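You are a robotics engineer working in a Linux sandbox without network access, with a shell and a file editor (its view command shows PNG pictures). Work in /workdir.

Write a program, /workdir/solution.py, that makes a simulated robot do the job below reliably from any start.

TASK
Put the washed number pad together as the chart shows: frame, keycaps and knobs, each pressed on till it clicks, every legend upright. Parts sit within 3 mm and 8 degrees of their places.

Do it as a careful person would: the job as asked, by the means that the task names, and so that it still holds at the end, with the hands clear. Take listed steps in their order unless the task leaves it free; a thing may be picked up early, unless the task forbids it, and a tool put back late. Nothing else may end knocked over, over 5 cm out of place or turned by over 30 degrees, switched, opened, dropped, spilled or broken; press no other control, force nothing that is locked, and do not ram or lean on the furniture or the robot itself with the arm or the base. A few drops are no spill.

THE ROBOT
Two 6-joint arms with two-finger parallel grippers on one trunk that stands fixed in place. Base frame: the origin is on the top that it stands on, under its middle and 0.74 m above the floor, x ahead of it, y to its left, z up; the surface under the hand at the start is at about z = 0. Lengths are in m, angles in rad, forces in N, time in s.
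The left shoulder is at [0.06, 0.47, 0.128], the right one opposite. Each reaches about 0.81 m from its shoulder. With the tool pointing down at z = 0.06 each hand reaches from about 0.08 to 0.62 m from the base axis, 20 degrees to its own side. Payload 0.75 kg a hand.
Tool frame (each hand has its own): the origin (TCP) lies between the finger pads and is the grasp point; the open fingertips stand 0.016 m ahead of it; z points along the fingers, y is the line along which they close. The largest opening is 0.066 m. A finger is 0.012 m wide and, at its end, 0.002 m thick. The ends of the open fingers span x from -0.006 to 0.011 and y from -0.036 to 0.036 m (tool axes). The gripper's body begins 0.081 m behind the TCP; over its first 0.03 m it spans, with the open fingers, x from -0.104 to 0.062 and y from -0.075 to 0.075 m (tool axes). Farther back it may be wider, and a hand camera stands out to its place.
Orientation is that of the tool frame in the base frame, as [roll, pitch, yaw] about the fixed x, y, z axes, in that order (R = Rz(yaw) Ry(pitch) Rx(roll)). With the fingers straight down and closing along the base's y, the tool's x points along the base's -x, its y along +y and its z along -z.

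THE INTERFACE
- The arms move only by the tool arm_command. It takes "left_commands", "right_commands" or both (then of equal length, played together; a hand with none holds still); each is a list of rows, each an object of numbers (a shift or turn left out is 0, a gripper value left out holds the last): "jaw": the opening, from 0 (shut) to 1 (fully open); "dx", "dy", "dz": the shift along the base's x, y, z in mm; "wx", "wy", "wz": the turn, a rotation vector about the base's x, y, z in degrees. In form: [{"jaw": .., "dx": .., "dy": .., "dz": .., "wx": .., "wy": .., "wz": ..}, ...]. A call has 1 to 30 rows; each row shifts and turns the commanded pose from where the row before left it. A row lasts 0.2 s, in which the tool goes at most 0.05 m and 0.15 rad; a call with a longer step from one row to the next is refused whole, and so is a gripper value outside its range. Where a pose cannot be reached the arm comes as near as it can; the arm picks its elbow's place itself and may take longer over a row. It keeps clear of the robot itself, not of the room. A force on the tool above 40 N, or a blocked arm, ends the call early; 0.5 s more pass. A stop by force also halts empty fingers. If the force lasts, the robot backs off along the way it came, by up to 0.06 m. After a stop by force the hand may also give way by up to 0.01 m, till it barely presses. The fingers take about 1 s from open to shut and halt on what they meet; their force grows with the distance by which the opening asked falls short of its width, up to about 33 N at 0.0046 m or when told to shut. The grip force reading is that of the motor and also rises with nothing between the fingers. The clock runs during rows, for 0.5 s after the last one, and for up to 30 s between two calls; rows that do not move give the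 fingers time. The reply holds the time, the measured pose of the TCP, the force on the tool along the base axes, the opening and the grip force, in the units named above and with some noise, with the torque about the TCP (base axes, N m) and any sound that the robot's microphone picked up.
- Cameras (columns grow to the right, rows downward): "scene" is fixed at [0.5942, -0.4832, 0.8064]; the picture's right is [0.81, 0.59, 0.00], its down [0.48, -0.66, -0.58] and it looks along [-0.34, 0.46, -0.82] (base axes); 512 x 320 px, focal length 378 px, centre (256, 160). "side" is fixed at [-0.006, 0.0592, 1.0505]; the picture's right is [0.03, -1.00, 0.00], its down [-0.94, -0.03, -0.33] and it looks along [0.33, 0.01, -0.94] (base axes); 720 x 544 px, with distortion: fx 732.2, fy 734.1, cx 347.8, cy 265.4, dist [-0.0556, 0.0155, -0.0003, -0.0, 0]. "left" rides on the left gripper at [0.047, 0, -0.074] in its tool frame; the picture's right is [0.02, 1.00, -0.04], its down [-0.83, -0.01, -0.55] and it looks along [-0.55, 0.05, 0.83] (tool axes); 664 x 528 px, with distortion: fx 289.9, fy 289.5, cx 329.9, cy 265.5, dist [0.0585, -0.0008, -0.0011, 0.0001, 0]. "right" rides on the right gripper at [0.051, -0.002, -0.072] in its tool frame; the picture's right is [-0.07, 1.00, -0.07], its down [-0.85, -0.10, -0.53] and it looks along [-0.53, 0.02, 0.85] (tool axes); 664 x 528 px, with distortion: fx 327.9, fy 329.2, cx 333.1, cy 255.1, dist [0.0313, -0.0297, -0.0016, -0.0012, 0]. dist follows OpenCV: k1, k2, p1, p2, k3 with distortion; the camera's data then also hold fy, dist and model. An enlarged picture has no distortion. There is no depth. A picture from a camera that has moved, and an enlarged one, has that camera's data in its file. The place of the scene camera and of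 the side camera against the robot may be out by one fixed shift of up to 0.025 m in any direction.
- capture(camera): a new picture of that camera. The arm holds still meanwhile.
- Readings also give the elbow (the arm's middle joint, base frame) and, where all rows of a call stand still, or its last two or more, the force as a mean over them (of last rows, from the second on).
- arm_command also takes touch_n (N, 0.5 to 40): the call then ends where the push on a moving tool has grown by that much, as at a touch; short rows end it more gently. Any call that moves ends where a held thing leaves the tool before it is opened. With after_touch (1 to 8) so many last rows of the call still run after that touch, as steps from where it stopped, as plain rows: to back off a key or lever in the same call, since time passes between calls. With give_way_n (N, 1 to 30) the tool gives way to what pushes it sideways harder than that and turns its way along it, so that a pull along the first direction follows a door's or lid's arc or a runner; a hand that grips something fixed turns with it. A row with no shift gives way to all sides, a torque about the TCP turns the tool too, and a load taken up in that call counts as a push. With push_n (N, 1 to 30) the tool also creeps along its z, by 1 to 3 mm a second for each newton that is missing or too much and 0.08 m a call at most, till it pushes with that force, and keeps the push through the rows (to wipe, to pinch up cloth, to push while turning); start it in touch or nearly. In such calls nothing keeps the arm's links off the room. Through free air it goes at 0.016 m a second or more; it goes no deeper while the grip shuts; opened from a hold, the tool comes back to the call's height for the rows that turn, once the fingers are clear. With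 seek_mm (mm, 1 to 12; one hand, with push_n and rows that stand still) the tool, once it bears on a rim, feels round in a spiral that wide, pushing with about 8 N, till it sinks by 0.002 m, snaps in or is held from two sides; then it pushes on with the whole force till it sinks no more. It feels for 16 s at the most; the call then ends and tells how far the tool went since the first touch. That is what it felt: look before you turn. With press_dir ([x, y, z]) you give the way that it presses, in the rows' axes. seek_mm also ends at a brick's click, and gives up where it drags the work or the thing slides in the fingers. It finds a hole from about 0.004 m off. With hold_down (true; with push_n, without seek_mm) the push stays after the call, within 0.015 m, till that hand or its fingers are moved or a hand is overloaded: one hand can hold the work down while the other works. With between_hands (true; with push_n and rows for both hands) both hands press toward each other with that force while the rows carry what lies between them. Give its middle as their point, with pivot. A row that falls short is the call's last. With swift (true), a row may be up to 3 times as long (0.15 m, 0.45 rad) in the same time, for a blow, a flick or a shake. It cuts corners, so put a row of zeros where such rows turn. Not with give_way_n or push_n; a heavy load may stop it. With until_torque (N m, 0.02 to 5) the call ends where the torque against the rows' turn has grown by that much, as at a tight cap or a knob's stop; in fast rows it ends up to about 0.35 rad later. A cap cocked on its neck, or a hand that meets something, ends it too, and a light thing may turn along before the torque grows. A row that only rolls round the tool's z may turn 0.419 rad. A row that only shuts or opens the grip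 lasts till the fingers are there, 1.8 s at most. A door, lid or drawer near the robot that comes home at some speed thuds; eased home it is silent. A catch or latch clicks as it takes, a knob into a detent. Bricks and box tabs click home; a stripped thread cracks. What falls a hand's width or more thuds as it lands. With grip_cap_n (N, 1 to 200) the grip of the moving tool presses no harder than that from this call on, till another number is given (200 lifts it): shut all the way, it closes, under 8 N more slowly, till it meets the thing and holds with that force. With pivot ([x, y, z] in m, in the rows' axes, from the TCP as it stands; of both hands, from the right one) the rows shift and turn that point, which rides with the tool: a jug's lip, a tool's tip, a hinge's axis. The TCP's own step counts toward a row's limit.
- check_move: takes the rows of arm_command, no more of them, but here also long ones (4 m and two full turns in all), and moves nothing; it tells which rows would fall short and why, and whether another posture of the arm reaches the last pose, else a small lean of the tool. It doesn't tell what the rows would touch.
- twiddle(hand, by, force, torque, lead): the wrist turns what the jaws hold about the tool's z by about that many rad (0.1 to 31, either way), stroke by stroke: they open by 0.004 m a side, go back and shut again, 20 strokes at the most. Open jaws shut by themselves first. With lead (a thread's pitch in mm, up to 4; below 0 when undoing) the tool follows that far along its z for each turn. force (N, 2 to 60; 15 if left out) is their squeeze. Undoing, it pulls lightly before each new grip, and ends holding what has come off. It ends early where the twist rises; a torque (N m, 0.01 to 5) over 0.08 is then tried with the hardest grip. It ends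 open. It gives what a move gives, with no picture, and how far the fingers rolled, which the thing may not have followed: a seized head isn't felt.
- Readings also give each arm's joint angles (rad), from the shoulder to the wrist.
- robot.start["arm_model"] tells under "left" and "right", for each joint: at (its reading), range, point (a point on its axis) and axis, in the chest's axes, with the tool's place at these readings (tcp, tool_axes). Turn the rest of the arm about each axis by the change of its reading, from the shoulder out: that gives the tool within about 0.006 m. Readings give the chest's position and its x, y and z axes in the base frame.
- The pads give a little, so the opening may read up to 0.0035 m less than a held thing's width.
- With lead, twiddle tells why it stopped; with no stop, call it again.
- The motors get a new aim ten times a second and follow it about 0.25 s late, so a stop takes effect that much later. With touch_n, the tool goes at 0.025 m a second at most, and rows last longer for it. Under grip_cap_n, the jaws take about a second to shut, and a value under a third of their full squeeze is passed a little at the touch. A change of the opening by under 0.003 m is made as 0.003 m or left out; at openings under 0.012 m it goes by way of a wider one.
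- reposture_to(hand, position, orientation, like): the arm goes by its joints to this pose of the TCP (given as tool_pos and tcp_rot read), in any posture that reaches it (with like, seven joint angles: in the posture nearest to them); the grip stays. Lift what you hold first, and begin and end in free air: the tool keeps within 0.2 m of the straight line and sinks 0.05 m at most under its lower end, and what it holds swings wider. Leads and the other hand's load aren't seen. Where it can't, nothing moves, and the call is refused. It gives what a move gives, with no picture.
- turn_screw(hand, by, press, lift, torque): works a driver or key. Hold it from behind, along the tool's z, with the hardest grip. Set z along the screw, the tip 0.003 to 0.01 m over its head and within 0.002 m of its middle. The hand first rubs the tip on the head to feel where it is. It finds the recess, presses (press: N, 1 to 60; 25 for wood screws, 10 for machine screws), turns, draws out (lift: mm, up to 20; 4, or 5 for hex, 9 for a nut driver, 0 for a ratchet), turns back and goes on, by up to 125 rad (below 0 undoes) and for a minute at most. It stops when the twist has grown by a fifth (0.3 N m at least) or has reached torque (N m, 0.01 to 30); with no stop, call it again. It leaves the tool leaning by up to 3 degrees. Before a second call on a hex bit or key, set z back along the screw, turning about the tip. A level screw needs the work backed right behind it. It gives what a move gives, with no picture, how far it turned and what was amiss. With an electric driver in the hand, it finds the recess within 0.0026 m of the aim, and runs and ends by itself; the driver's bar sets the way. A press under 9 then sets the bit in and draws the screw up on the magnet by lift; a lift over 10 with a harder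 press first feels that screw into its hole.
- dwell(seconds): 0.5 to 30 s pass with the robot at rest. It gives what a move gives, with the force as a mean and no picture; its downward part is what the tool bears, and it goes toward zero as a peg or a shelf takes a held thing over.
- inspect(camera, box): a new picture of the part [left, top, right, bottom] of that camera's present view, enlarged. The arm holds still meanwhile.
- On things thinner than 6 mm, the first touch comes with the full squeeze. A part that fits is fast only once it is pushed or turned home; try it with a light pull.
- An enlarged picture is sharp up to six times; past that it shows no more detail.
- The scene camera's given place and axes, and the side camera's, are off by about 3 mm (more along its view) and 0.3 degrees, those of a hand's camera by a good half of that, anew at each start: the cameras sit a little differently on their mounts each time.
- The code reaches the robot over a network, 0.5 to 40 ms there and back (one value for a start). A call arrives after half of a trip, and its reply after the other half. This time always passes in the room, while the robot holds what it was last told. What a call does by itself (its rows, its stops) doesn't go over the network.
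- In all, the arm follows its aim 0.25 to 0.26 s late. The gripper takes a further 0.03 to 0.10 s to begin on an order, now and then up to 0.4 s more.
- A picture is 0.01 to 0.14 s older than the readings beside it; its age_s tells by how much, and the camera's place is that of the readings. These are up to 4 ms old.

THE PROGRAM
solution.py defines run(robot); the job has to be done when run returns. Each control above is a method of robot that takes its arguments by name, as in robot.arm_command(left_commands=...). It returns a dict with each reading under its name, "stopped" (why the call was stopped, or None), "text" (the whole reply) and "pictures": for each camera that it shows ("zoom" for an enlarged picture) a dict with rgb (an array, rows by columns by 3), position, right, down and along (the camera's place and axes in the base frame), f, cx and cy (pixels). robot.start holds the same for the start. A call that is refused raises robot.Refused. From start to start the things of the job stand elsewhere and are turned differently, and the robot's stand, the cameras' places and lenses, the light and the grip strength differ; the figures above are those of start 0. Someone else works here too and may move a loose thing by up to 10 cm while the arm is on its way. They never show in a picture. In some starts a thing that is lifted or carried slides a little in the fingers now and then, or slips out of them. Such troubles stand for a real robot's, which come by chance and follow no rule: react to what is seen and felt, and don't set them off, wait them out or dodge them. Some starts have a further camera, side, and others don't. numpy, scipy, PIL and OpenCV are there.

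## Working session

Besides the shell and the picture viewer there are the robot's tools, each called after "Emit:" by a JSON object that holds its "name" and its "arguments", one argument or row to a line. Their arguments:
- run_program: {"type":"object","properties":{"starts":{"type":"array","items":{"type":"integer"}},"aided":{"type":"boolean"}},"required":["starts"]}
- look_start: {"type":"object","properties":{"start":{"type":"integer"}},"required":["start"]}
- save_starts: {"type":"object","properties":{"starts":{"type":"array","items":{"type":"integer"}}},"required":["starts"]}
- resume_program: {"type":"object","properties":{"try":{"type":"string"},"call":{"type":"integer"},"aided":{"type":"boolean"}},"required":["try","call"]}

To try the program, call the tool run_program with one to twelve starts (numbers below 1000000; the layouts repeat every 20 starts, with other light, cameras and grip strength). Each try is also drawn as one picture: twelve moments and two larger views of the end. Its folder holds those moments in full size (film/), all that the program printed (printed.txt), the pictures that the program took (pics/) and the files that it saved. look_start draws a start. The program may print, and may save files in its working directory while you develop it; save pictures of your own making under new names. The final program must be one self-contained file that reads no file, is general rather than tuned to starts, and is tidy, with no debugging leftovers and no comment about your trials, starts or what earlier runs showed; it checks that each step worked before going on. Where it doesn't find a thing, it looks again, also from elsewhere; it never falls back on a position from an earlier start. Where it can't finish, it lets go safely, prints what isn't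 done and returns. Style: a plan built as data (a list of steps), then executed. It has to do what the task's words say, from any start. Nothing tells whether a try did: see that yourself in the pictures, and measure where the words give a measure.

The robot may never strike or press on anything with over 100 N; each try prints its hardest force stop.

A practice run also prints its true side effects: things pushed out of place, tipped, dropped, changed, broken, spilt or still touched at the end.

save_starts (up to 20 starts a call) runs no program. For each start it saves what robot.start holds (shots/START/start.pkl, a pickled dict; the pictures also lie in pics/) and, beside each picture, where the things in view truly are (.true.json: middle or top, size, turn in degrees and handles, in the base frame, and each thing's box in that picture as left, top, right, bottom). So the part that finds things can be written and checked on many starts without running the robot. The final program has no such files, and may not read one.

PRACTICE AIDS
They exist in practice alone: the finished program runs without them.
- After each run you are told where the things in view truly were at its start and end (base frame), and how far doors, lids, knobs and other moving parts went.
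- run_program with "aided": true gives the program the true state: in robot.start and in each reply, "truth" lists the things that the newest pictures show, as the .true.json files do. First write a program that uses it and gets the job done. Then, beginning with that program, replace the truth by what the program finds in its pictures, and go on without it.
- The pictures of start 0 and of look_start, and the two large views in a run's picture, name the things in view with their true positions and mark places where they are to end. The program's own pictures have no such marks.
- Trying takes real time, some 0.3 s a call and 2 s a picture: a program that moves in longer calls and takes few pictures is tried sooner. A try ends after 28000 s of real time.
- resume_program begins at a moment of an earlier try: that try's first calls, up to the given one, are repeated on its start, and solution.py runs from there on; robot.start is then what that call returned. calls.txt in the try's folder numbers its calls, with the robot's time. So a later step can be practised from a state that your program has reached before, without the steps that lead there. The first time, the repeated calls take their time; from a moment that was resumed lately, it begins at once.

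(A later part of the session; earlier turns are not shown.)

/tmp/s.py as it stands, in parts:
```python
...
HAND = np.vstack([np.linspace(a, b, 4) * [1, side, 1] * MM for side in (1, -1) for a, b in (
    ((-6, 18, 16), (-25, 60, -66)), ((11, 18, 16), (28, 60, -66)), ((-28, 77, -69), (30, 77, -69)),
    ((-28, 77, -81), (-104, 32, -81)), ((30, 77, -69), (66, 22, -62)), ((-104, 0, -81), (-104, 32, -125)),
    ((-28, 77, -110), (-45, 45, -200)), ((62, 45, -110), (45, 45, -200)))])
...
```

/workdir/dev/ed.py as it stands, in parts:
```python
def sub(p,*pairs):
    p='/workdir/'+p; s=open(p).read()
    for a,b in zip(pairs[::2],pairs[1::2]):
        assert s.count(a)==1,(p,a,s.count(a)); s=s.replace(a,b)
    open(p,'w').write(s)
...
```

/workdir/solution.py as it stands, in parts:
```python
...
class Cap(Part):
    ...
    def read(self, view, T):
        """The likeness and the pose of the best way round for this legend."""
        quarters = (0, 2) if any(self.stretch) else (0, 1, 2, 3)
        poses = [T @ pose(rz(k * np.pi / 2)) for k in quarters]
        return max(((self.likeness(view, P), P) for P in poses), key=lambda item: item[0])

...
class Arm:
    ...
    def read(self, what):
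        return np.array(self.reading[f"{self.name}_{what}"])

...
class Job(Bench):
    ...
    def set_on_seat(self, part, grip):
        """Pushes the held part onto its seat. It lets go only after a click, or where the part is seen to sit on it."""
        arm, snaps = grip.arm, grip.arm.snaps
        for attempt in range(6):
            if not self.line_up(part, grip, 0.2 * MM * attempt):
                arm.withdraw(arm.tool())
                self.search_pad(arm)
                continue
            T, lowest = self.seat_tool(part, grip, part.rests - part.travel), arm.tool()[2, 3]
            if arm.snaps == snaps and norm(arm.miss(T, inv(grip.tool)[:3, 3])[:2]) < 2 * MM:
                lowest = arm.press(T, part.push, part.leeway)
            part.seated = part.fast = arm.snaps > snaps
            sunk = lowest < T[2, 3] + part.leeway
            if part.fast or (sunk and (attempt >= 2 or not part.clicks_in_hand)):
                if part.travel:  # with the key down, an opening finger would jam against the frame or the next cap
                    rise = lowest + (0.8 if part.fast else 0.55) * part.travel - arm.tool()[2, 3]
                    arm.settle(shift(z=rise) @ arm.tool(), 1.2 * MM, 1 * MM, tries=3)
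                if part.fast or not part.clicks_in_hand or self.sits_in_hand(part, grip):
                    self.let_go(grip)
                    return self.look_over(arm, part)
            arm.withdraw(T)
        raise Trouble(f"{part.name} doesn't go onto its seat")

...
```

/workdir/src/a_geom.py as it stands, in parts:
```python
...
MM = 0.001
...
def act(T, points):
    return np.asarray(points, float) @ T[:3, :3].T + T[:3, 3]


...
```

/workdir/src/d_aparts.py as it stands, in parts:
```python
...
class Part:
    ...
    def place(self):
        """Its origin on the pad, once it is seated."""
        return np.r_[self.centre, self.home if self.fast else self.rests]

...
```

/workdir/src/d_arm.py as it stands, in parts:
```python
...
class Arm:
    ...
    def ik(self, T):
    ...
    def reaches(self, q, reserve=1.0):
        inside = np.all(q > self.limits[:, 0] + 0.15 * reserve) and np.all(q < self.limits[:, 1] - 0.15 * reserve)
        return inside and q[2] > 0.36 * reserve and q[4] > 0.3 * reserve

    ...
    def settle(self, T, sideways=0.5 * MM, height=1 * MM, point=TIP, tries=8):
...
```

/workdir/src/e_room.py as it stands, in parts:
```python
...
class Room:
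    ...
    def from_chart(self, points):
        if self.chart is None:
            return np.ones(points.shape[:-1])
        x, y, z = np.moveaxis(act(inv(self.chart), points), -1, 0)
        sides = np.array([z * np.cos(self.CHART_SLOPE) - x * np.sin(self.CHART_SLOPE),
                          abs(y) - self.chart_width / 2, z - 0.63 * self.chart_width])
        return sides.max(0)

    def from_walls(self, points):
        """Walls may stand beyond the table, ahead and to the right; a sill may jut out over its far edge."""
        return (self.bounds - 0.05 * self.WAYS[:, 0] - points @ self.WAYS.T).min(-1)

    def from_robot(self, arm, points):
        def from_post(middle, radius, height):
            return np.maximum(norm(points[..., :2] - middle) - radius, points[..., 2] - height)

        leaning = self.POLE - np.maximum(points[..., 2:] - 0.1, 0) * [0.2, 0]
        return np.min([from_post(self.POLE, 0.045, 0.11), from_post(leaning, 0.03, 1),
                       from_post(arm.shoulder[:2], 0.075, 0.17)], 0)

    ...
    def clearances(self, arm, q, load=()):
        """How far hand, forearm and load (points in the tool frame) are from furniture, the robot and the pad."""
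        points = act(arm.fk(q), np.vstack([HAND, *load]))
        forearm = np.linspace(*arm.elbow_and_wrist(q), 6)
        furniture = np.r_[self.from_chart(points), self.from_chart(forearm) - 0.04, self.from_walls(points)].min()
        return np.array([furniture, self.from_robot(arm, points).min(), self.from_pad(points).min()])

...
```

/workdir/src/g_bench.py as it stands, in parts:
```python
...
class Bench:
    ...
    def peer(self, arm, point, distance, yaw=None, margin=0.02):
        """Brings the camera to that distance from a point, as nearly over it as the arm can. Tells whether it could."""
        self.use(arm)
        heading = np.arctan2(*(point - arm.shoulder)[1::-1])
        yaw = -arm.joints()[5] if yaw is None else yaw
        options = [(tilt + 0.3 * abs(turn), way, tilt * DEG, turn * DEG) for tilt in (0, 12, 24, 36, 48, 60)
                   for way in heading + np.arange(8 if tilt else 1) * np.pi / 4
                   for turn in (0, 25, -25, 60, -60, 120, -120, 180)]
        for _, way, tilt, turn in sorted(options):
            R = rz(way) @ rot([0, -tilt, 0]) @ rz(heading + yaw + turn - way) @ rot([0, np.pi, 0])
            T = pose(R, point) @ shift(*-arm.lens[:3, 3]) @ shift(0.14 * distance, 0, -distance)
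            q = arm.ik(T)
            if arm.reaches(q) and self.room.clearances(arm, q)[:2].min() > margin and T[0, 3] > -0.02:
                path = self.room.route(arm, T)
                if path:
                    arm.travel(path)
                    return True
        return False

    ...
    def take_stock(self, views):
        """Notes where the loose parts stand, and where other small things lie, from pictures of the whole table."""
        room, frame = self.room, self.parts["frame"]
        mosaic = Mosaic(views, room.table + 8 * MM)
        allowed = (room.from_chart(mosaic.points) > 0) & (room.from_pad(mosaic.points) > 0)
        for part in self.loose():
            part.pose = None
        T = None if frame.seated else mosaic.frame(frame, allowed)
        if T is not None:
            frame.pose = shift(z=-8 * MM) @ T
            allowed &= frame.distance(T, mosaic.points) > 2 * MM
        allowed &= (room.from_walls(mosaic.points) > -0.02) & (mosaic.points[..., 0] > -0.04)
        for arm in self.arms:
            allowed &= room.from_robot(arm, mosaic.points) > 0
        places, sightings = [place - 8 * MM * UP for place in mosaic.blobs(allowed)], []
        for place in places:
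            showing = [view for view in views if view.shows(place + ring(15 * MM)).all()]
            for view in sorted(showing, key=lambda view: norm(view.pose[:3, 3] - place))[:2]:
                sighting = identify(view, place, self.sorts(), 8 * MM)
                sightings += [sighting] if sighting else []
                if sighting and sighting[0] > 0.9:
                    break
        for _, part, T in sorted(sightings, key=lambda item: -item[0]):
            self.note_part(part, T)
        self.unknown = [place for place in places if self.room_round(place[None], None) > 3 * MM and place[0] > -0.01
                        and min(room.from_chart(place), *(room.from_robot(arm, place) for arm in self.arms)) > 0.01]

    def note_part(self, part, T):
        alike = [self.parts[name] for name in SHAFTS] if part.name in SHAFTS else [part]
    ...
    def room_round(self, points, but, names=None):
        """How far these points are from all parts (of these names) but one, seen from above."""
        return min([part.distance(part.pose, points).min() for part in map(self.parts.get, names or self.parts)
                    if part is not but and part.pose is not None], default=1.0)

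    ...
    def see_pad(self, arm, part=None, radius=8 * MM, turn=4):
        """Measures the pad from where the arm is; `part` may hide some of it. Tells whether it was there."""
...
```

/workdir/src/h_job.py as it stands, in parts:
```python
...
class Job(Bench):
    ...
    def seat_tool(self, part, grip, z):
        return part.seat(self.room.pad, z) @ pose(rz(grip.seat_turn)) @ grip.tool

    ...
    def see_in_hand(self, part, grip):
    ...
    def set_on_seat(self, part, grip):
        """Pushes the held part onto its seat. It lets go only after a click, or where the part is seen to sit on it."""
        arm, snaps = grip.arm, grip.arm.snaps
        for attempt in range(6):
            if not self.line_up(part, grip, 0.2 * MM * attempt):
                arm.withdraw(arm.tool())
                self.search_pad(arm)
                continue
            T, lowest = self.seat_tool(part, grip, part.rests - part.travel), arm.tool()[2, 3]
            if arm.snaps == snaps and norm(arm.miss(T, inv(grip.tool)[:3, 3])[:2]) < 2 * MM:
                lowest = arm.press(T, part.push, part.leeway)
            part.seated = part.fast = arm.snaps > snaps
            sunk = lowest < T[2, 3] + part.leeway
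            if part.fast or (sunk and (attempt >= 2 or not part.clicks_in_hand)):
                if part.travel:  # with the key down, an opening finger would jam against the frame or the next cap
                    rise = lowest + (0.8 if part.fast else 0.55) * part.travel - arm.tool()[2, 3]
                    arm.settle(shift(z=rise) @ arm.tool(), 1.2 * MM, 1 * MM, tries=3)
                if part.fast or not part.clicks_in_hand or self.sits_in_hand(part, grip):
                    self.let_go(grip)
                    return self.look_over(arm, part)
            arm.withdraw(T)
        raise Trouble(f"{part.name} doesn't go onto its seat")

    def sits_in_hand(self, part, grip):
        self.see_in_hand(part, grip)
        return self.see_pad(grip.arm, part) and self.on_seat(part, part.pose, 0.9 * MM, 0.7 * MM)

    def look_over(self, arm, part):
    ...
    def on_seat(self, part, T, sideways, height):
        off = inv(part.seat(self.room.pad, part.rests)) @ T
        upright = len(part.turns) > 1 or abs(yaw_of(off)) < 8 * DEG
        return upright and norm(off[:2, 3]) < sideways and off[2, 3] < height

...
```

```bash
cd /workdir; cp -r src dev/src_v8; cd dev; cat ed.py; cat > e_.py <<'E'
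from ed import *
sub('../src/h_job.py', '''    def sits_in_hand(self, part, grip):
        self.see_in_hand(part, grip)
        return self.see_pad(grip.arm, part) and self.on_seat(part, part.pose, 0.9 * MM, 0.7 * MM)
''', '''    def bears_on_key(self, part, grip):
        """Lowers a held cap till it is seen to hold its key part way down: let go any higher, it may fall off."""
        for _ in range(3):
            self.see_in_hand(part, grip)
            if not (self.see_pad(grip.arm, part) and self.on_seat(part, part.pose, 0.9 * MM, part.travel)):
                return False
            if self.on_seat(part, part.pose, 0.9 * MM, -0.9 * MM):
                return True
            grip.arm.settle(self.seat_tool(part, grip, part.rests - part.travel / 2), 0.7 * MM, 0.7 * MM, tries=2)
        return False
''', 'self.sits_in_hand(part, grip)', 'self.bears_on_key(part, grip)', '(0.8 if part.fast else 0.55)', '(0.8 if part.fast else 0.45)')
sub('../src/g_bench.py', '''            q = arm.ik(T)
            if arm.reaches(q) and self.room.clearances(arm, q)[:2].min() > margin and T[0, 3] > -0.02:
''', '''            q, in_free_air = arm.ik(T), T[0, 3] > -0.02 and act(T, HAND)[:, 2].min() > self.room.table + 0.044
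            if in_free_air and arm.reaches(q) and self.room.clearances(arm, q)[:2].min() > margin:
''', '''        self.unknown = [place for place in places if self.room_round(place[None], None) > 3 * MM and place[0] > -0.01
                        and min(room.from_chart(place), *(room.from_robot(arm, place) for arm in self.arms)) > 0.01]
''', '''        self.unknown = [place for place in places if self.room_round(place[None], None) > 3 * MM
                        and min(place[0] + 0.02, room.from_chart(place), room.from_walls(place) - 0.02,
                                *(room.from_robot(arm, place) for arm in self.arms)) > 0.01]
''')
E
PYTHONPATH=. python3 e_.py; cat snap.py resume.py; ls x*.py state*; grep -n "=====" ../runs/032_start54/notes.txt | head -8; grep -n "=====" ../runs/030_start41/notes.txt | sed -n 13,17p
```

```text
def sub(p,*pairs):
    p='/workdir/'+p; s=open(p).read()
    for a,b in zip(pairs[::2],pairs[1::2]):
        assert s.count(a)==1,(p,a,s.count(a)); s=s.replace(a,b)
    open(p,'w').write(s)
def between(p,a,b,new):
    p='/workdir/'+p; s=open(p).read(); i=s.index(a); j=s.index(b,i) if b else len(s); open(p,'w').write(s[:i]+new+s[j:])
# snap.py RUN N : replays the run's own program offline up to call N and writes state_RUN_N.py (a dev prelude for resume_program)
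import sys,os,pickle,base64,glob,numpy as np,cv2,tempfile
sys.path.insert(0,'/workdir/dev')
from t import load
run,N=sys.argv[1],int(sys.argv[2]); D=load(run); import json
class Stop(BaseException): pass
def state(J):
    return dict(arms=[{k:v for k,v in vars(a).items() if k in('lens','offsets','table_tint','aim','pinned','drift','snaps')} for a in J.arms],room=dict(vars(J.room)),unit=J.unit,
      parts={n:(p.pose,p.seated,p.fast) for n,p in J.parts.items()},parked=[a.name for a in J.parked],start=D['start'],optics={a.name:{k:(v if k!='rgb' else v.shape) for k,v in a.optics.items()} for a in J.arms})
class R:
    class Refused(Exception): pass
    def __init__(s):
        s.start=dict(D['start'],pictures={}); s.n=0
        for c in('left','right'):
            p=json.load(open(f'/workdir/runs/{run}/pics/000_{c}.json')); s.start['pictures'][c]=dict(D.get('optics',{}).get(c,p),rgb=cv2.imread(f'/workdir/runs/{run}/pics/000_{c}.png'))
    def __getattr__(s,name):
        def call(**k):
            if s.n>=N:
                open(f'/workdir/dev/state_{run}_{N}.py','w').write('STATE=%r\n'%base64.b85encode(pickle.dumps(state(G['JOB']))).decode()); print('saved'); os._exit(0)
            e=D['log'][s.n]; s.n+=1
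            assert e['name']==name,(s.n,name,e['name'])
            if e['args']!=k: print('differs',s.n,name)
            r=dict(e['read'])
            if e['pic']: r['pictures']={'zoom':dict(e['p'],rgb=cv2.imread(e['p']['file'])[:,:,::-1].copy())}
            return r
        return call
os.chdir(tempfile.mkdtemp()); G={}; exec(compile(open(f'/workdir/runs/{run}/solution.py').read(),'sol','exec'),G); G['run'](R()); print(open('notes.txt').read()[-1500:])
def restore(robot):
    import pickle
    S=pickle.loads(base64.b85decode(STATE)); now=robot.start
    robot.start=dict(S['start'],pictures={c:dict(o,rgb=np.zeros(o['rgb'],np.uint8)) for c,o in S['optics'].items()})
    J=Job(robot); _job(J); J.unit=S['unit']; vars(J.room).update(S['room'])
    for a,d in zip(J.arms,S['arms']): vars(a).update(d)
    r=robot.dwell(seconds=.5)
    for a in J.arms: a.reading=r
    J.parts={p.name:p for p in [Frame(J.unit), *(Cap(key, J.unit) for key in KEYS), *(Knob(name, J.unit) for name in SHAFTS)]}
    for n,(T,s,f) in S['parts'].items(): p=J.parts[n]; p.pose,p.seated,p.fast=T,s,f
    J.parked={a for a in J.arms if a.name in S['parked']}
    return J
state_018_start27_179.py
state_018_start32_539.py
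state_023_start20_335.py
state_025_start37_376.py
x1.py
x10.py
x11.py
x12.py
x13.py
x2.py
x3.py
x4.py
x5.py
x6.py
x7.py
x8.py
x9.py
x_common.py
7:[175] ===== frame t 39.28
43:[226] ===== Num t 43.84
86:[293] ===== / t 50.54
152:[394] ===== x t 57.65
293:[566] ===== 7 t 69.55
319:[596] ===== 8 t 72.82
518:[1396] ===== 9 t 280.17
703:[1905] ===== 4 t 327.49
405:[643] ===== 3 t 96.57
436:[685] ===== 0 t 102.66
463:[718] ===== Del t 107.52Traceback (most recent call last):
  File "/workdir/dev/e_.py", line 2, in <module>
    sub('../src/h_job.py', '''    def sits_in_hand(self, part, grip):
    ~~~^^^^^^^^^^^^^^^^^^^^^^^^^^^^^^^^^^^^^^^^^^^^^^^^^^^^^^^^^^^^^^
            self.see_in_hand(part, grip)
            ^^^^^^^^^^^^^^^^^^^^^^^^^^^^
    ...<10 lines>...
            return False
            ^^^^^^^^^^^^
    ''', 'self.sits_in_hand(part, grip)', 'self.bears_on_key(part, grip)', '(0.8 if part.fast else 0.55)', '(0.8 if part.fast else 0.45)')
    ^^^^^^^^^^^^^^^^^^^^^^^^^^^^^^^^^^^^^^^^^^^^^^^^^^^^^^^^^^^^^^^^^^^^^^^^^^^^^^^^^^^^^^^^^^^^^^^^^^^^^^^^^^^^^^^^^^^^^^^^^^^^^^^^^^^^^^
  File "/workdir/dev/ed.py", line 2, in sub
    p='/workdir/'+p; s=open(p).read()
                       ~~~~^^^
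FileNotFoundError: [Errno 2] No such file or directory: '/workdir/../src/h_job.py'
```

```bash
cd /workdir/dev; sed -i "s#'../src#'src#" e_.py; PYTHONPATH=. python3 e_.py; cd ..; cat mk.sh; cat > dev/x14.py <<'E'
_capinit=Cap.__init__
def _ci(s,*a):
    _capinit(s,*a); s.push=4
Cap.__init__=_ci
E
bash mk.sh dev/x14.py; sed -i 's/attempt >= 2 or not/attempt >= 0 or not/' solution.py; grep -n "attempt >= " solution.py; python3 -c "import ast;ast.parse(open('solution.py').read())"
```

```text
#!/bin/bash
# mk.sh extra files...
cd /workdir; cat src/[a-y]*_*.py "$@" dev/dbg.py > solution.py; python3 -m py_compile solution.py
1697:            if part.fast or (sunk and (attempt >= 0 or not part.clicks_in_hand)):
```

Emit:
{"name": "run_program", "arguments": {
  "starts": [54,41,39,57],
  "aided": true
}}

```text
start 54: the program ran to its end; ended at 4230 s after 4383 calls; force stops 4, the hardest at 44 N; side effects: none; picture: runs/033_start54/film.png
truly, at the start (base frame, m): number pad middle [0.072, 0.191, 0.012], turned -68.0 degrees; top frame middle [0.35, 0.226, -0.003], turned 10.0 degrees; num lock keycap middle [0.274, -0.099, -0.001], turned -105.0 degrees; divide keycap middle [0.166, -0.343, -0.001], turned 135.0 degrees; times keycap middle [0.089, 0.346, -0.001], turned -34.0 degrees; minus keycap middle [0.261, 0.068, -0.001], turned 24.0 degrees; seven keycap middle [0.262, -0.043, -0.001], turned -84.0 degrees; eight keycap middle [0.101, -0.183, -0.001], turned 149.0 degrees; nine keycap middle [0.242, -0.257, -0.001], turned -74.0 degrees; plus keycap middle [0.03, -0.101, -0.001], turned 125.0 degrees; four keycap middle [0.406, -0.229, -0.001], turned -30.0 degrees; five keycap middle [0.269, -0.17, -0.001], turned 108.0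 degrees; six keycap middle [0.195, 0.133, -0.001], turned 139.0 degrees; one keycap middle [0.187, -0.192, -0.001], turned -68.0 degrees; two keycap middle [0.188, 0.226, -0.001], turned 22.0 degrees; three keycap middle [0.456, -0.282, -0.001], turned 37.0 degrees
truly, at the end (base frame, m): number pad middle [0.071, 0.205, 0.012], turned -66.0 degrees; top frame middle [0.071, 0.205, 0.019], turned -66.0 degrees; num lock keycap middle [0.083, 0.241, 0.027], turned 114.0 degrees; divide keycap middle [0.091, 0.224, 0.027], turned 114.0 degrees; times keycap middle [0.099, 0.207, 0.027], turned 115.0 degrees; minus keycap middle [0.107, 0.189, 0.027], turned 114.0 degrees; seven keycap middle [0.066, 0.234, 0.027], turned 114.0 degrees; eight keycap middle [0.074, 0.216, 0.027], turned 115.0 degrees; nine keycap middle [0.082, 0.199, 0.027], turned 115.0 degrees; plus keycap middle [0.085, 0.18, 0.03], turned 114.0 degrees; four keycap middle [0.049, 0.226, 0.027], turned 114.0 degrees; five keycap middle [0.057, 0.209, 0.027], turned 114.0 degrees; six keycap middle [0.064, 0.191, 0.027], turned 114.0 degrees; one keycap middle [0.031, 0.218, 0.027], turned 114.0 degrees; two keycap middle [0.039, 0.201, 0.027], turned 115.0 degrees; three keycap middle [0.047, 0.183, 0.027], turned 114.0 degrees
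not fast ['+']

start 41: the program ran to its end; ended at 1893 s after 1616 calls; force stops 1, the hardest at 40 N; side effects: none; picture: runs/033_start41/film.png
truly, at the start (base frame, m): number pad middle [0.367, -0.011, 0.015], turned -10.0 degrees; top frame middle [0.406, 0.401, 0.0], turned -14.0 degrees; num lock keycap middle [0.262, 0.049, 0.002], turned -66.0 degrees; divide keycap middle [0.274, -0.056, 0.002], turned 76.0 degrees; times keycap middle [0.318, 0.106, 0.002], turned -96.0 degrees; minus keycap middle [0.456, 0.149, 0.002], turned 149.0 degrees; seven keycap middle [0.212, -0.166, 0.002], turned -136.0 degrees; eight keycap middle [0.247, -0.151, 0.002], turned 178.0 degrees; nine keycap middle [0.198, 0.104, 0.002], turned -135.0 degrees; plus keycap middle [0.328, -0.203, 0.002], turned 13.0 degrees; four keycap middle [0.273, 0.093, 0.002], turned -35.0 degrees; five keycap middle [0.278, -0.206, 0.002], turned -163.0 degrees; six keycap middle [0.212, 0.046, 0.002], turned -37.0 degrees; one keycap middle [0.311, -0.114, 0.002], turned 87.0 degrees; two keycap middle [0.236, 0.333, 0.002], turned 63.0 degrees; three keycap middle [0.139, -0.177, 0.002], turned -66.0 degrees
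truly, at the end (base frame, m): number pad middle [0.367, -0.007, 0.015], turned -11.0 degrees; top frame middle [0.367, -0.007, 0.021], turned -11.0 degrees; num lock keycap middle [0.345, 0.023, 0.03], turned 169.0 degrees; divide keycap middle [0.363, 0.02, 0.03], turned 169.0 degrees; times keycap middle [0.381, 0.016, 0.03], turned 169.0 degrees; minus keycap middle [0.399, 0.013, 0.03], turned 169.0 degrees; seven keycap middle [0.341, 0.005, 0.03], turned 168.0 degrees; eight keycap middle [0.359, 0.002, 0.03], turned 169.0 degrees; nine keycap middle [0.377, -0.002, 0.03], turned 169.0 degrees; plus keycap middle [0.393, -0.014, 0.03], turned 169.0 degrees; four keycap middle [0.338, -0.013, 0.03], turned 169.0 degrees; five keycap middle [0.356, -0.016, 0.03], turned 168.0 degrees; six keycap middle [0.374, -0.02, 0.03], turned 169.0 degrees; one keycap middle [0.334, -0.031, 0.03], turned 168.0 degrees; two keycap middle [0.352, -0.034, 0.03], turned 170.0 degrees; three keycap middle [0.37, -0.038, 0.03], turned 170.0 degrees
not fast []

start 39: the program ran to its end; ended at 5153 s after 4463 calls; force stops 17, the hardest at 50 N; side effects: none; picture: runs/033_start39/film.png
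truly, at the start (base frame, m): number pad middle [0.307, 0.074, 0.011], turned -160.0 degrees; top frame middle [0.342, 0.286, -0.005], turned 18.0 degrees; num lock keycap middle [0.176, -0.185, -0.002], turned -30.0 degrees; divide keycap middle [0.165, -0.075, -0.002], turned -33.0 degrees; times keycap middle [0.251, 0.19, -0.002], turned -77.0 degrees; minus keycap middle [0.18, 0.146, -0.002], turned -3.0 degrees; seven keycap middle [0.043, -0.173, -0.002], turned -19.0 degrees; eight keycap middle [0.237, -0.269, -0.002], turned 127.0 degrees; nine keycap middle [0.101, 0.23, -0.002], turned 51.0 degrees; plus keycap middle [0.425, -0.046, -0.002], turned 100.0 degrees; four keycap middle [0.399, 0.15, -0.002], turned 87.0 degrees; five keycap middle [0.358, -0.096, -0.002], turned -57.0 degrees; six keycap middle [0.095, 0.287, -0.002], turned -119.0 degrees; one keycap middle [0.061, 0.129, -0.002], turned -66.0 degrees; two keycap middle [0.412, -0.237, -0.002], turned -56.0 degrees; three keycap middle [0.195, 0.207, -0.002], turned 23.0 degrees
truly, at the end (base frame, m): number pad middle [0.315, 0.059, 0.011], turned -155.0 degrees; top frame middle [0.315, 0.059, 0.017], turned -155.0 degrees; num lock keycap middle [0.352, 0.048, 0.026], turned 24.0 degrees; divide keycap middle [0.335, 0.04, 0.026], turned 24.0 degrees; times keycap middle [0.318, 0.032, 0.026], turned 25.0 degrees; minus keycap middle [0.3, 0.024, 0.026], turned 25.0 degrees; seven keycap middle [0.344, 0.065, 0.026], turned 25.0 degrees; eight keycap middle [0.327, 0.057, 0.026], turned 25.0 degrees; nine keycap middle [0.31, 0.049, 0.026], turned 22.0 degrees; plus keycap middle [0.288, 0.05, 0.026], turned 24.0 degrees; four keycap middle [0.336, 0.082, 0.026], turned 25.0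 degrees; five keycap middle [0.319, 0.074, 0.026], turned 22.0 degrees; six keycap middle [0.302, 0.066, 0.026], turned 23.0 degrees; one keycap middle [0.328, 0.1, 0.026], turned 23.0 degrees; two keycap middle [0.311, 0.092, 0.026], turned 19.0 degrees; three keycap middle [0.294, 0.084, 0.026], turned 25.0 degrees
not fast ['Del', 'Enter']

start 57: the program ran to its end; ended at 8353 s after 8007 calls; force stops 5, the hardest at 40 N; side effects: none; picture: runs/033_start57/film.png
truly, at the start (base frame, m): number pad middle [0.355, -0.02, 0.01], turned 83.0 degrees; top frame middle [0.257, 0.216, -0.005], turned -180.0 degrees; num lock keycap middle [0.371, 0.293, -0.003], turned 110.0 degrees; divide keycap middle [0.23, -0.33, -0.003], turned -45.0 degrees; times keycap middle [0.331, -0.12, -0.003], turned 97.0 degrees; minus keycap middle [0.245, -0.009, -0.003], turned 128.0 degrees; seven keycap middle [0.142, -0.024, -0.003], turned -127.0 degrees; eight keycap middle [0.257, -0.424, -0.003], turned 53.0 degrees; nine keycap middle [0.086, -0.07, -0.003], turned -42.0 degrees; plus keycap middle [0.358, -0.169, -0.003], turned -15.0 degrees; four keycap middle [0.176, 0.003, -0.003], turned 30.0 degrees; five keycap middle [0.141, -0.3, -0.003], turned -126.0 degrees; six keycap middle [0.386, 0.186, -0.003], turned -166.0 degrees; one keycap middle [0.142, 0.212, -0.003], turned -41.0 degrees; two keycap middle [0.365, -0.33, -0.003], turned -16.0 degrees; three keycap middle [0.392, 0.366, -0.003], turned 66.0 degrees
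truly, at the end (base frame, m): number pad middle [0.353, -0.028, 0.01], turned 80.0 degrees; top frame middle [0.354, -0.029, 0.016], turned 80.0 degrees; num lock keycap middle [0.324, -0.051, 0.024], turned -100.0 degrees; divide keycap middle [0.328, -0.033, 0.024], turned -98.0 degrees; times keycap middle [0.331, -0.015, 0.024], turned -101.0 degrees; minus keycap middle [0.334, 0.002, 0.024], turned -100.0 degrees; seven keycap middle [0.342, -0.054, 0.024], turned -99.0 degrees; eight keycap middle [0.345, -0.036, 0.024], turned -102.0 degrees; nine keycap middle [0.348, -0.018, 0.024], turned -100.0 degrees; plus keycap middle [0.36, -0.002, 0.024], turned -99.0 degrees; four keycap middle [0.36, -0.057, 0.024], turned -100.0 degrees; five keycap middle [0.363, -0.039, 0.024], turned -100.0 degrees; six keycap middle [0.366, -0.022, 0.024], turned -100.0 degrees; one keycap middle [0.377, -0.06, 0.024], turned -102.0 degrees; two keycap middle [0.381, -0.042, 0.024], turned -99.0 degrees; three keycap middle [0.384, -0.025, 0.025], turned -100.0 degrees
not fast ['3', 'Del', 'Enter']
```

```bash
cd /workdir/dev; cat s9.py; python3 s9.py 033 | cut -c1-230
```

```text
import sys,glob,re,numpy as np
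for g in sys.argv[1:]:
  for r in sorted(glob.glob('/workdir/runs/'+g)):
    for sec in open(r+'/notes.txt').read().split('===== ')[1:]:
        name=sec.split(' t ')[0]
        if name in('frame','check') or 'knob' in name: continue
        held=None; f=None; snap=False; out=[]; z=0; stop=''
        for l in sec.split('\n'):
            m=re.search(r'choose (.).*lean (-?\d+)',l)
            if m: out.append('|%s%s'%(m[1],m[2]))
            m=re.search(r'held \[(.*)\] roll (\S+)',l)
            if m: held=list(map(float,m[1].split()))+[float(m[2])]
            if 'snap' in l: snap=True
            if 'arm_command' in l and 'arm_command None' not in l: stop='S'
            m=re.search(r'bear (\d+) \[(.*?)\]',l)
            if m: f=int(m[1]); z=float(m[2].split()[2])
            if 'pressed' in l:
                if f!=2: out.append('%s:%s%s@%.1f%s'%('h%.1f/r%.0f'%tuple(held[2:]) if held else 'top',f,stop,z,'*' if snap else ''))
                f=None; snap=False; held=None; stop=''
            if 'on_seat' in l: out.append(l.split()[2][0]+l.split('[')[2].split()[2]); held=None
            if '!!' in l: out.append('!!')
        if sum('@' in o for o in out)>1: print(r[-11:].replace('_start',' '),name,*out)
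```

```bash
cd /workdir/dev; python3 s9.py '033*' | cut -c5-200
```

```text
39 / |l0 h3.8/r-0:4@-1.4 T4.7 T4.7 T5.6 top:14@-1.2* T4.9
39 x |l0 h3.6/r0:4@0.2 T6.1 T6.1 T5.7 top:9@-0.6* T4.8
39 7 |r18 h6.0/r1:4@1.9 h6.1/r1:4@-0.2 T4.8 T4.8 T6.3 top:9@-0.7* T4.5
39 9 |l0 h5.2/r5:4@-0.8 T5.7 T5.7 T6.4 top:4@-0.3* T5.5
39 4 |l0 h3.4/r0:4@0.2 T6.3 T6.3 T6.8 top:19@-0.3* T5.0
39 5 |r-10 h5.1/r-5:4@-0.1 T4.0 T4.0 T7.0 top:24@-1.0* T4.8
39 6 |l0 h4.2/r-5:4@-0.9 T5.6 T5.6 T7.1 top:14@-0.4* T5.6
39 1 |l0 h4.4/r1:4@0.8 T7.0 F7.0 T6.1 T6.1 T6.6 top:None@0.8* T5.2
39 2 |r-18 h5.6/r-5:4@1.5 T8.7 F8.7 T5.6 T5.6 T7.4 top:24@-0.9* T5.3
39 0 |r0 |l0 h3.8/r1:4@0.8 T5.6 T5.6 T6.4 top:None@0.8* T5.8
39 - |l0 h5.0/r-1:4@-0.6 T4.9 T4.9 T6.5 top:9@-0.8* T4.2
39 + |r0 h4.2/r-6:4@-0.3 T3.9 T3.9 T6.9 top:19@-0.3* T5.9
39 Enter |l0 !! |l0 !! |l0 h3.7/r4:NoneS@0.8 h3.0/r4:NoneS@0.8 !! |l0 !! |l0 h5.3/r-6:4@14.3 !! |l18 h1.0/r4:4@7.4 !! |l10 h4.4/r0:4@5.7 !! |l0 h3.9/r-6:NoneS@3.0 h2.4/r-9:NoneS@3.0 h3.0/r-9:NoneS
39 3 |l0 h3.9/r5:4@-0.4 T5.7 T5.7 T7.3 top:9@0.3* T5.7
39 Enter |l0 !! |l0 h3.6/r6:NoneS@1.5 h3.2/r6:NoneS@1.5 h2.5/r8:NoneS@1.5 !! |l0 h4.6/r5:NoneS@1.2 !! |l0 !! |r0 h8.2/r-6:4@10.0 !! |r-10 !! |r-10 h5.5/r-5:4@9.9 h7.0/r-5:4@5.4 !! |l0 h3.8/r-5:4@1
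41 Num |l0 h4.1/r-1:4@-0.8 T5.2 T5.2 T6.4 top:19@0.4* T5.2
41 / |l0 h3.9/r0:4@0.4 F7.3 h3.9/r1:4@-0.8 T5.6 T5.6 T6.2 top:9@0.3* T4.8
41 x |l0 h4.4/r1:4@-0.4 T5.8 T5.8 T6.7 top:9@-0.1* T5.3
41 7 |r0 h3.8/r1:4@-0.6 T5.1 T5.1 T6.1 top:9@0.2* T5.6
41 8 |r0 h5.0/r-5:4@-0.2 T6.4 T6.4 T6.6 top:19@0.3* T5.5
41 9 |r0 h4.5/r5:4@0.0 T4.1 T4.1 T7.1 top:9@0.4* T5.6
41 4 |l0 h3.2/r0:4@-0.1 T6.8 T6.8 T6.7 top:14@0.5* T5.1
41 5 |r0 h4.2/r-5:4@-0.0 T4.8 T4.8 T7.1 top:19@1.0* T5.8
41 6 |r0 h4.5/r-5:4@0.2 T6.0 T6.0 T7.0 top:14@0.8* T6.0
41 1 |r0 h4.7/r2:4@1.0 T5.7 T5.7 T6.7 top:9@0.6* T5.7
41 2 |l-10 h4.5/r-5:4@1.5 T7.1 F7.1 T4.9 T4.9 T7.3 top:14@0.1* T5.1
41 3 |r0 h3.5/r-5:4@0.9 T5.6 T5.6 T6.9 top:14@0.9* T5.8
41 0 |l-10 !! |l-10 h4.7/r-1:4@-0.4 T5.7 T5.7 T5.4 top:4@0.5* T5.6
41 Del |r0 h4.4/r-5:4@0.8 T6.7 T6.7 T7.1 top:None@0.8* T5.6
41 - |l0 h5.2/r-1:4@1.5 F3.3 h6.1/r-1:4@-0.9 T3.8 T3.8 T7.1 top:9@0.2* T5.9
41 + |r0 h4.1/r5:4@0.1 T5.0 T5.0 T6.0 top:14@0.8* T6.1
41 Enter |l0 |r0 h4.1/r-5:4@0.2 T5.3 T5.3 T7.2 top:9@1.1* T6.2
54 Num |l10 h8.3/r-0:4@-0.4 T5.1 T5.1 T6.7 top:9@0.4* T4.8
54 / |r10 |l0 h3.9/r-0:4@-0.8 T5.7 T5.7 T6.5 top:9@0.0* T5.2
54 x |l26 !! |l0 h5.3/r0:4@0.8 T5.7 T5.7 T6.3 top:9@-0.4* T4.8
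54 7 |l0 h3.8/r-0:4@0.4 T6.0 T6.0 T7.1 top:4@0.8* T5.8
54 9 |r0 |l0 !! |l0 h3.5/r-0:4@2.8 h3.6/r-0:4@1.4 T7.1 F7.1 T6.9 F6.9 T6.1 T6.1 T6.9 top:9@0.4* T4.6
54 5 |r0 |l0 !! |l0 h3.0/r-0:4@3.3 h7.1/r6:4@-0.2 T6.0 T6.0 T7.2 top:14@0.5* T5.9
54 1 |r0 |l0 h3.9/r-0:4@0.3 T6.0 T6.0 T7.1 top:4@0.9* T5.7
54 2 |l0 h4.1/r-4:4@-0.3 T6.5 T6.5 T7.0 top:9@0.6* T5.6
54 3 |r0 |l0 h4.1/r0:4@0.0 T5.3 T5.3 T6.7 top:9@0.3* T5.7
54 0 |l18 |l0 h5.7/r-0:4@-0.2 T5.6 T5.6 T7.3 top:9@0.9* T5.9
54 Del |l0 h4.3/r-5:4@0.5 T6.1 T6.1 T6.9 top:4@0.8* T6.1
54 - |l0 h7.0/r1:4@-0.7 T5.6 T5.6 T6.8 top:None@-0.7* T5.2
54 + |r18 h5.8/r5:4@10.8 !! |l0 h4.8/r5:4@6.1 !! |l0 h4.6/r5:4@0.5 T6.0 T6.0 F8.0 F10.2 F8.3 !! F11.8 F7.9 !! !!
54 Enter |l0 h4.0/r1:4@0.0 T5.5 T5.5 T7.5 top:None@0.0* T5.6
54 + T7.7 top:9@4.1 F7.5 T7.6 !! top:19S@3.4 T8.7 !! top:9@3.7 T7.7 !! top:9@4.0 F7.2 T6.6 !! top:29S@2.0 F6.2 F8.6 !! T6.3 top:9@3.7 T8.7 !! top:9@3.6 T7.6 !! top:34@-1.4 F4.8 !!
57 Num |l0 h3.5/r0:4@-1.2 T3.9 T3.9 T6.8 top:14@-0.6* T2.6
57 / |r0 h3.4/r-1:4@1.6 h3.2/r-1:4@0.4 T6.6 T6.6 T6.2 top:19@-0.4* T4.7
57 x |r0 h3.9/r-1:4@-0.7 T4.8 T4.8 T6.2 top:9@0.1* T4.9
57 7 |r0 h3.7/r-1:4@0.8 T6.2 T6.2 T5.2 top:4@-0.1* T5.1
57 8 |r0 h3.4/r-4:4@-3.2 T6.5 T6.5 T6.8 top:14@0.2* T5.3
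57 9 |r0 h4.2/r-5:4@0.9 T5.4 T5.4 T5.9 top:9@0.5* T5.2
57 5 |r0 h4.6/r-6:4@-0.4 T4.7 T4.7 T7.1 top:4@0.8* T5.6
57 6 |l0 h4.2/r-5:4@1.0 T6.1 T6.1 T7.4 top:4@0.2* T5.8
57 1 |l-18 h4.5/r0:4@-0.4 T6.8 F6.8 T6.2 T6.2 T8.6 top:14@0.8* T5.2
57 3 |l10 h4.2/r-0:4@14.1 h4.2/r-3:4@1.3 T8.0 F8.0 T5.5 T5.5 !! !! !! !!
57 0 |l0 |r0 h3.5/r-0:4@-0.6 T4.4 T4.4 T7.2 top:19@0.1* T5.6
57 Del |r0 h4.5/r-0:4@2.0 h4.5/r-0:4@1.3 T8.1 F8.1 T5.9 T5.9 !! !! !! !! !! !! !! !!
57 - |l0 h3.2/r-0:4@-0.0 T5.4 T5.4 T7.0 top:14@-0.1* T5.1
57 + |r0 h4.1/r6:4@2.4 h4.2/r6:4@0.9 F7.0 h4.2/r6:4@1.0 T7.3 F7.3 T4.9 T4.9 T6.9 top:14@0.8* T5.5
57 Enter |r0 h4.3/r-1:4@12.7 h4.2/r4:4@14.1 h4.0/r5:4@14.5 !! |r0 h4.1/r2:4@13.8 h3.5/r5:4@13.9 !! |r0 h3.3/r-1:4@13.1 h2.6/r5:4@13.9 h2.7/r5:4@14.2 h2.6/r5:4@14.3 !! |r0 h3.7/r-1:4@13.4 h3.3/r2:4
57 Enter |r0 h4.0/r2:4@13.7 h4.0/r4:4@14.5 h4.0/r4:4@14.2 h4.1/r5:4@14.3 !! |r0 h4.2/r0:4@14.1 h3.9/r4:4@14.7 h4.0/r4:4@14.3 !! |r0 h2.9/r-6:4@13.9 h2.8/r-5:4@11.0 !! |r0 h3.7/r-1:4@13.5 h3.3/r4:4
```

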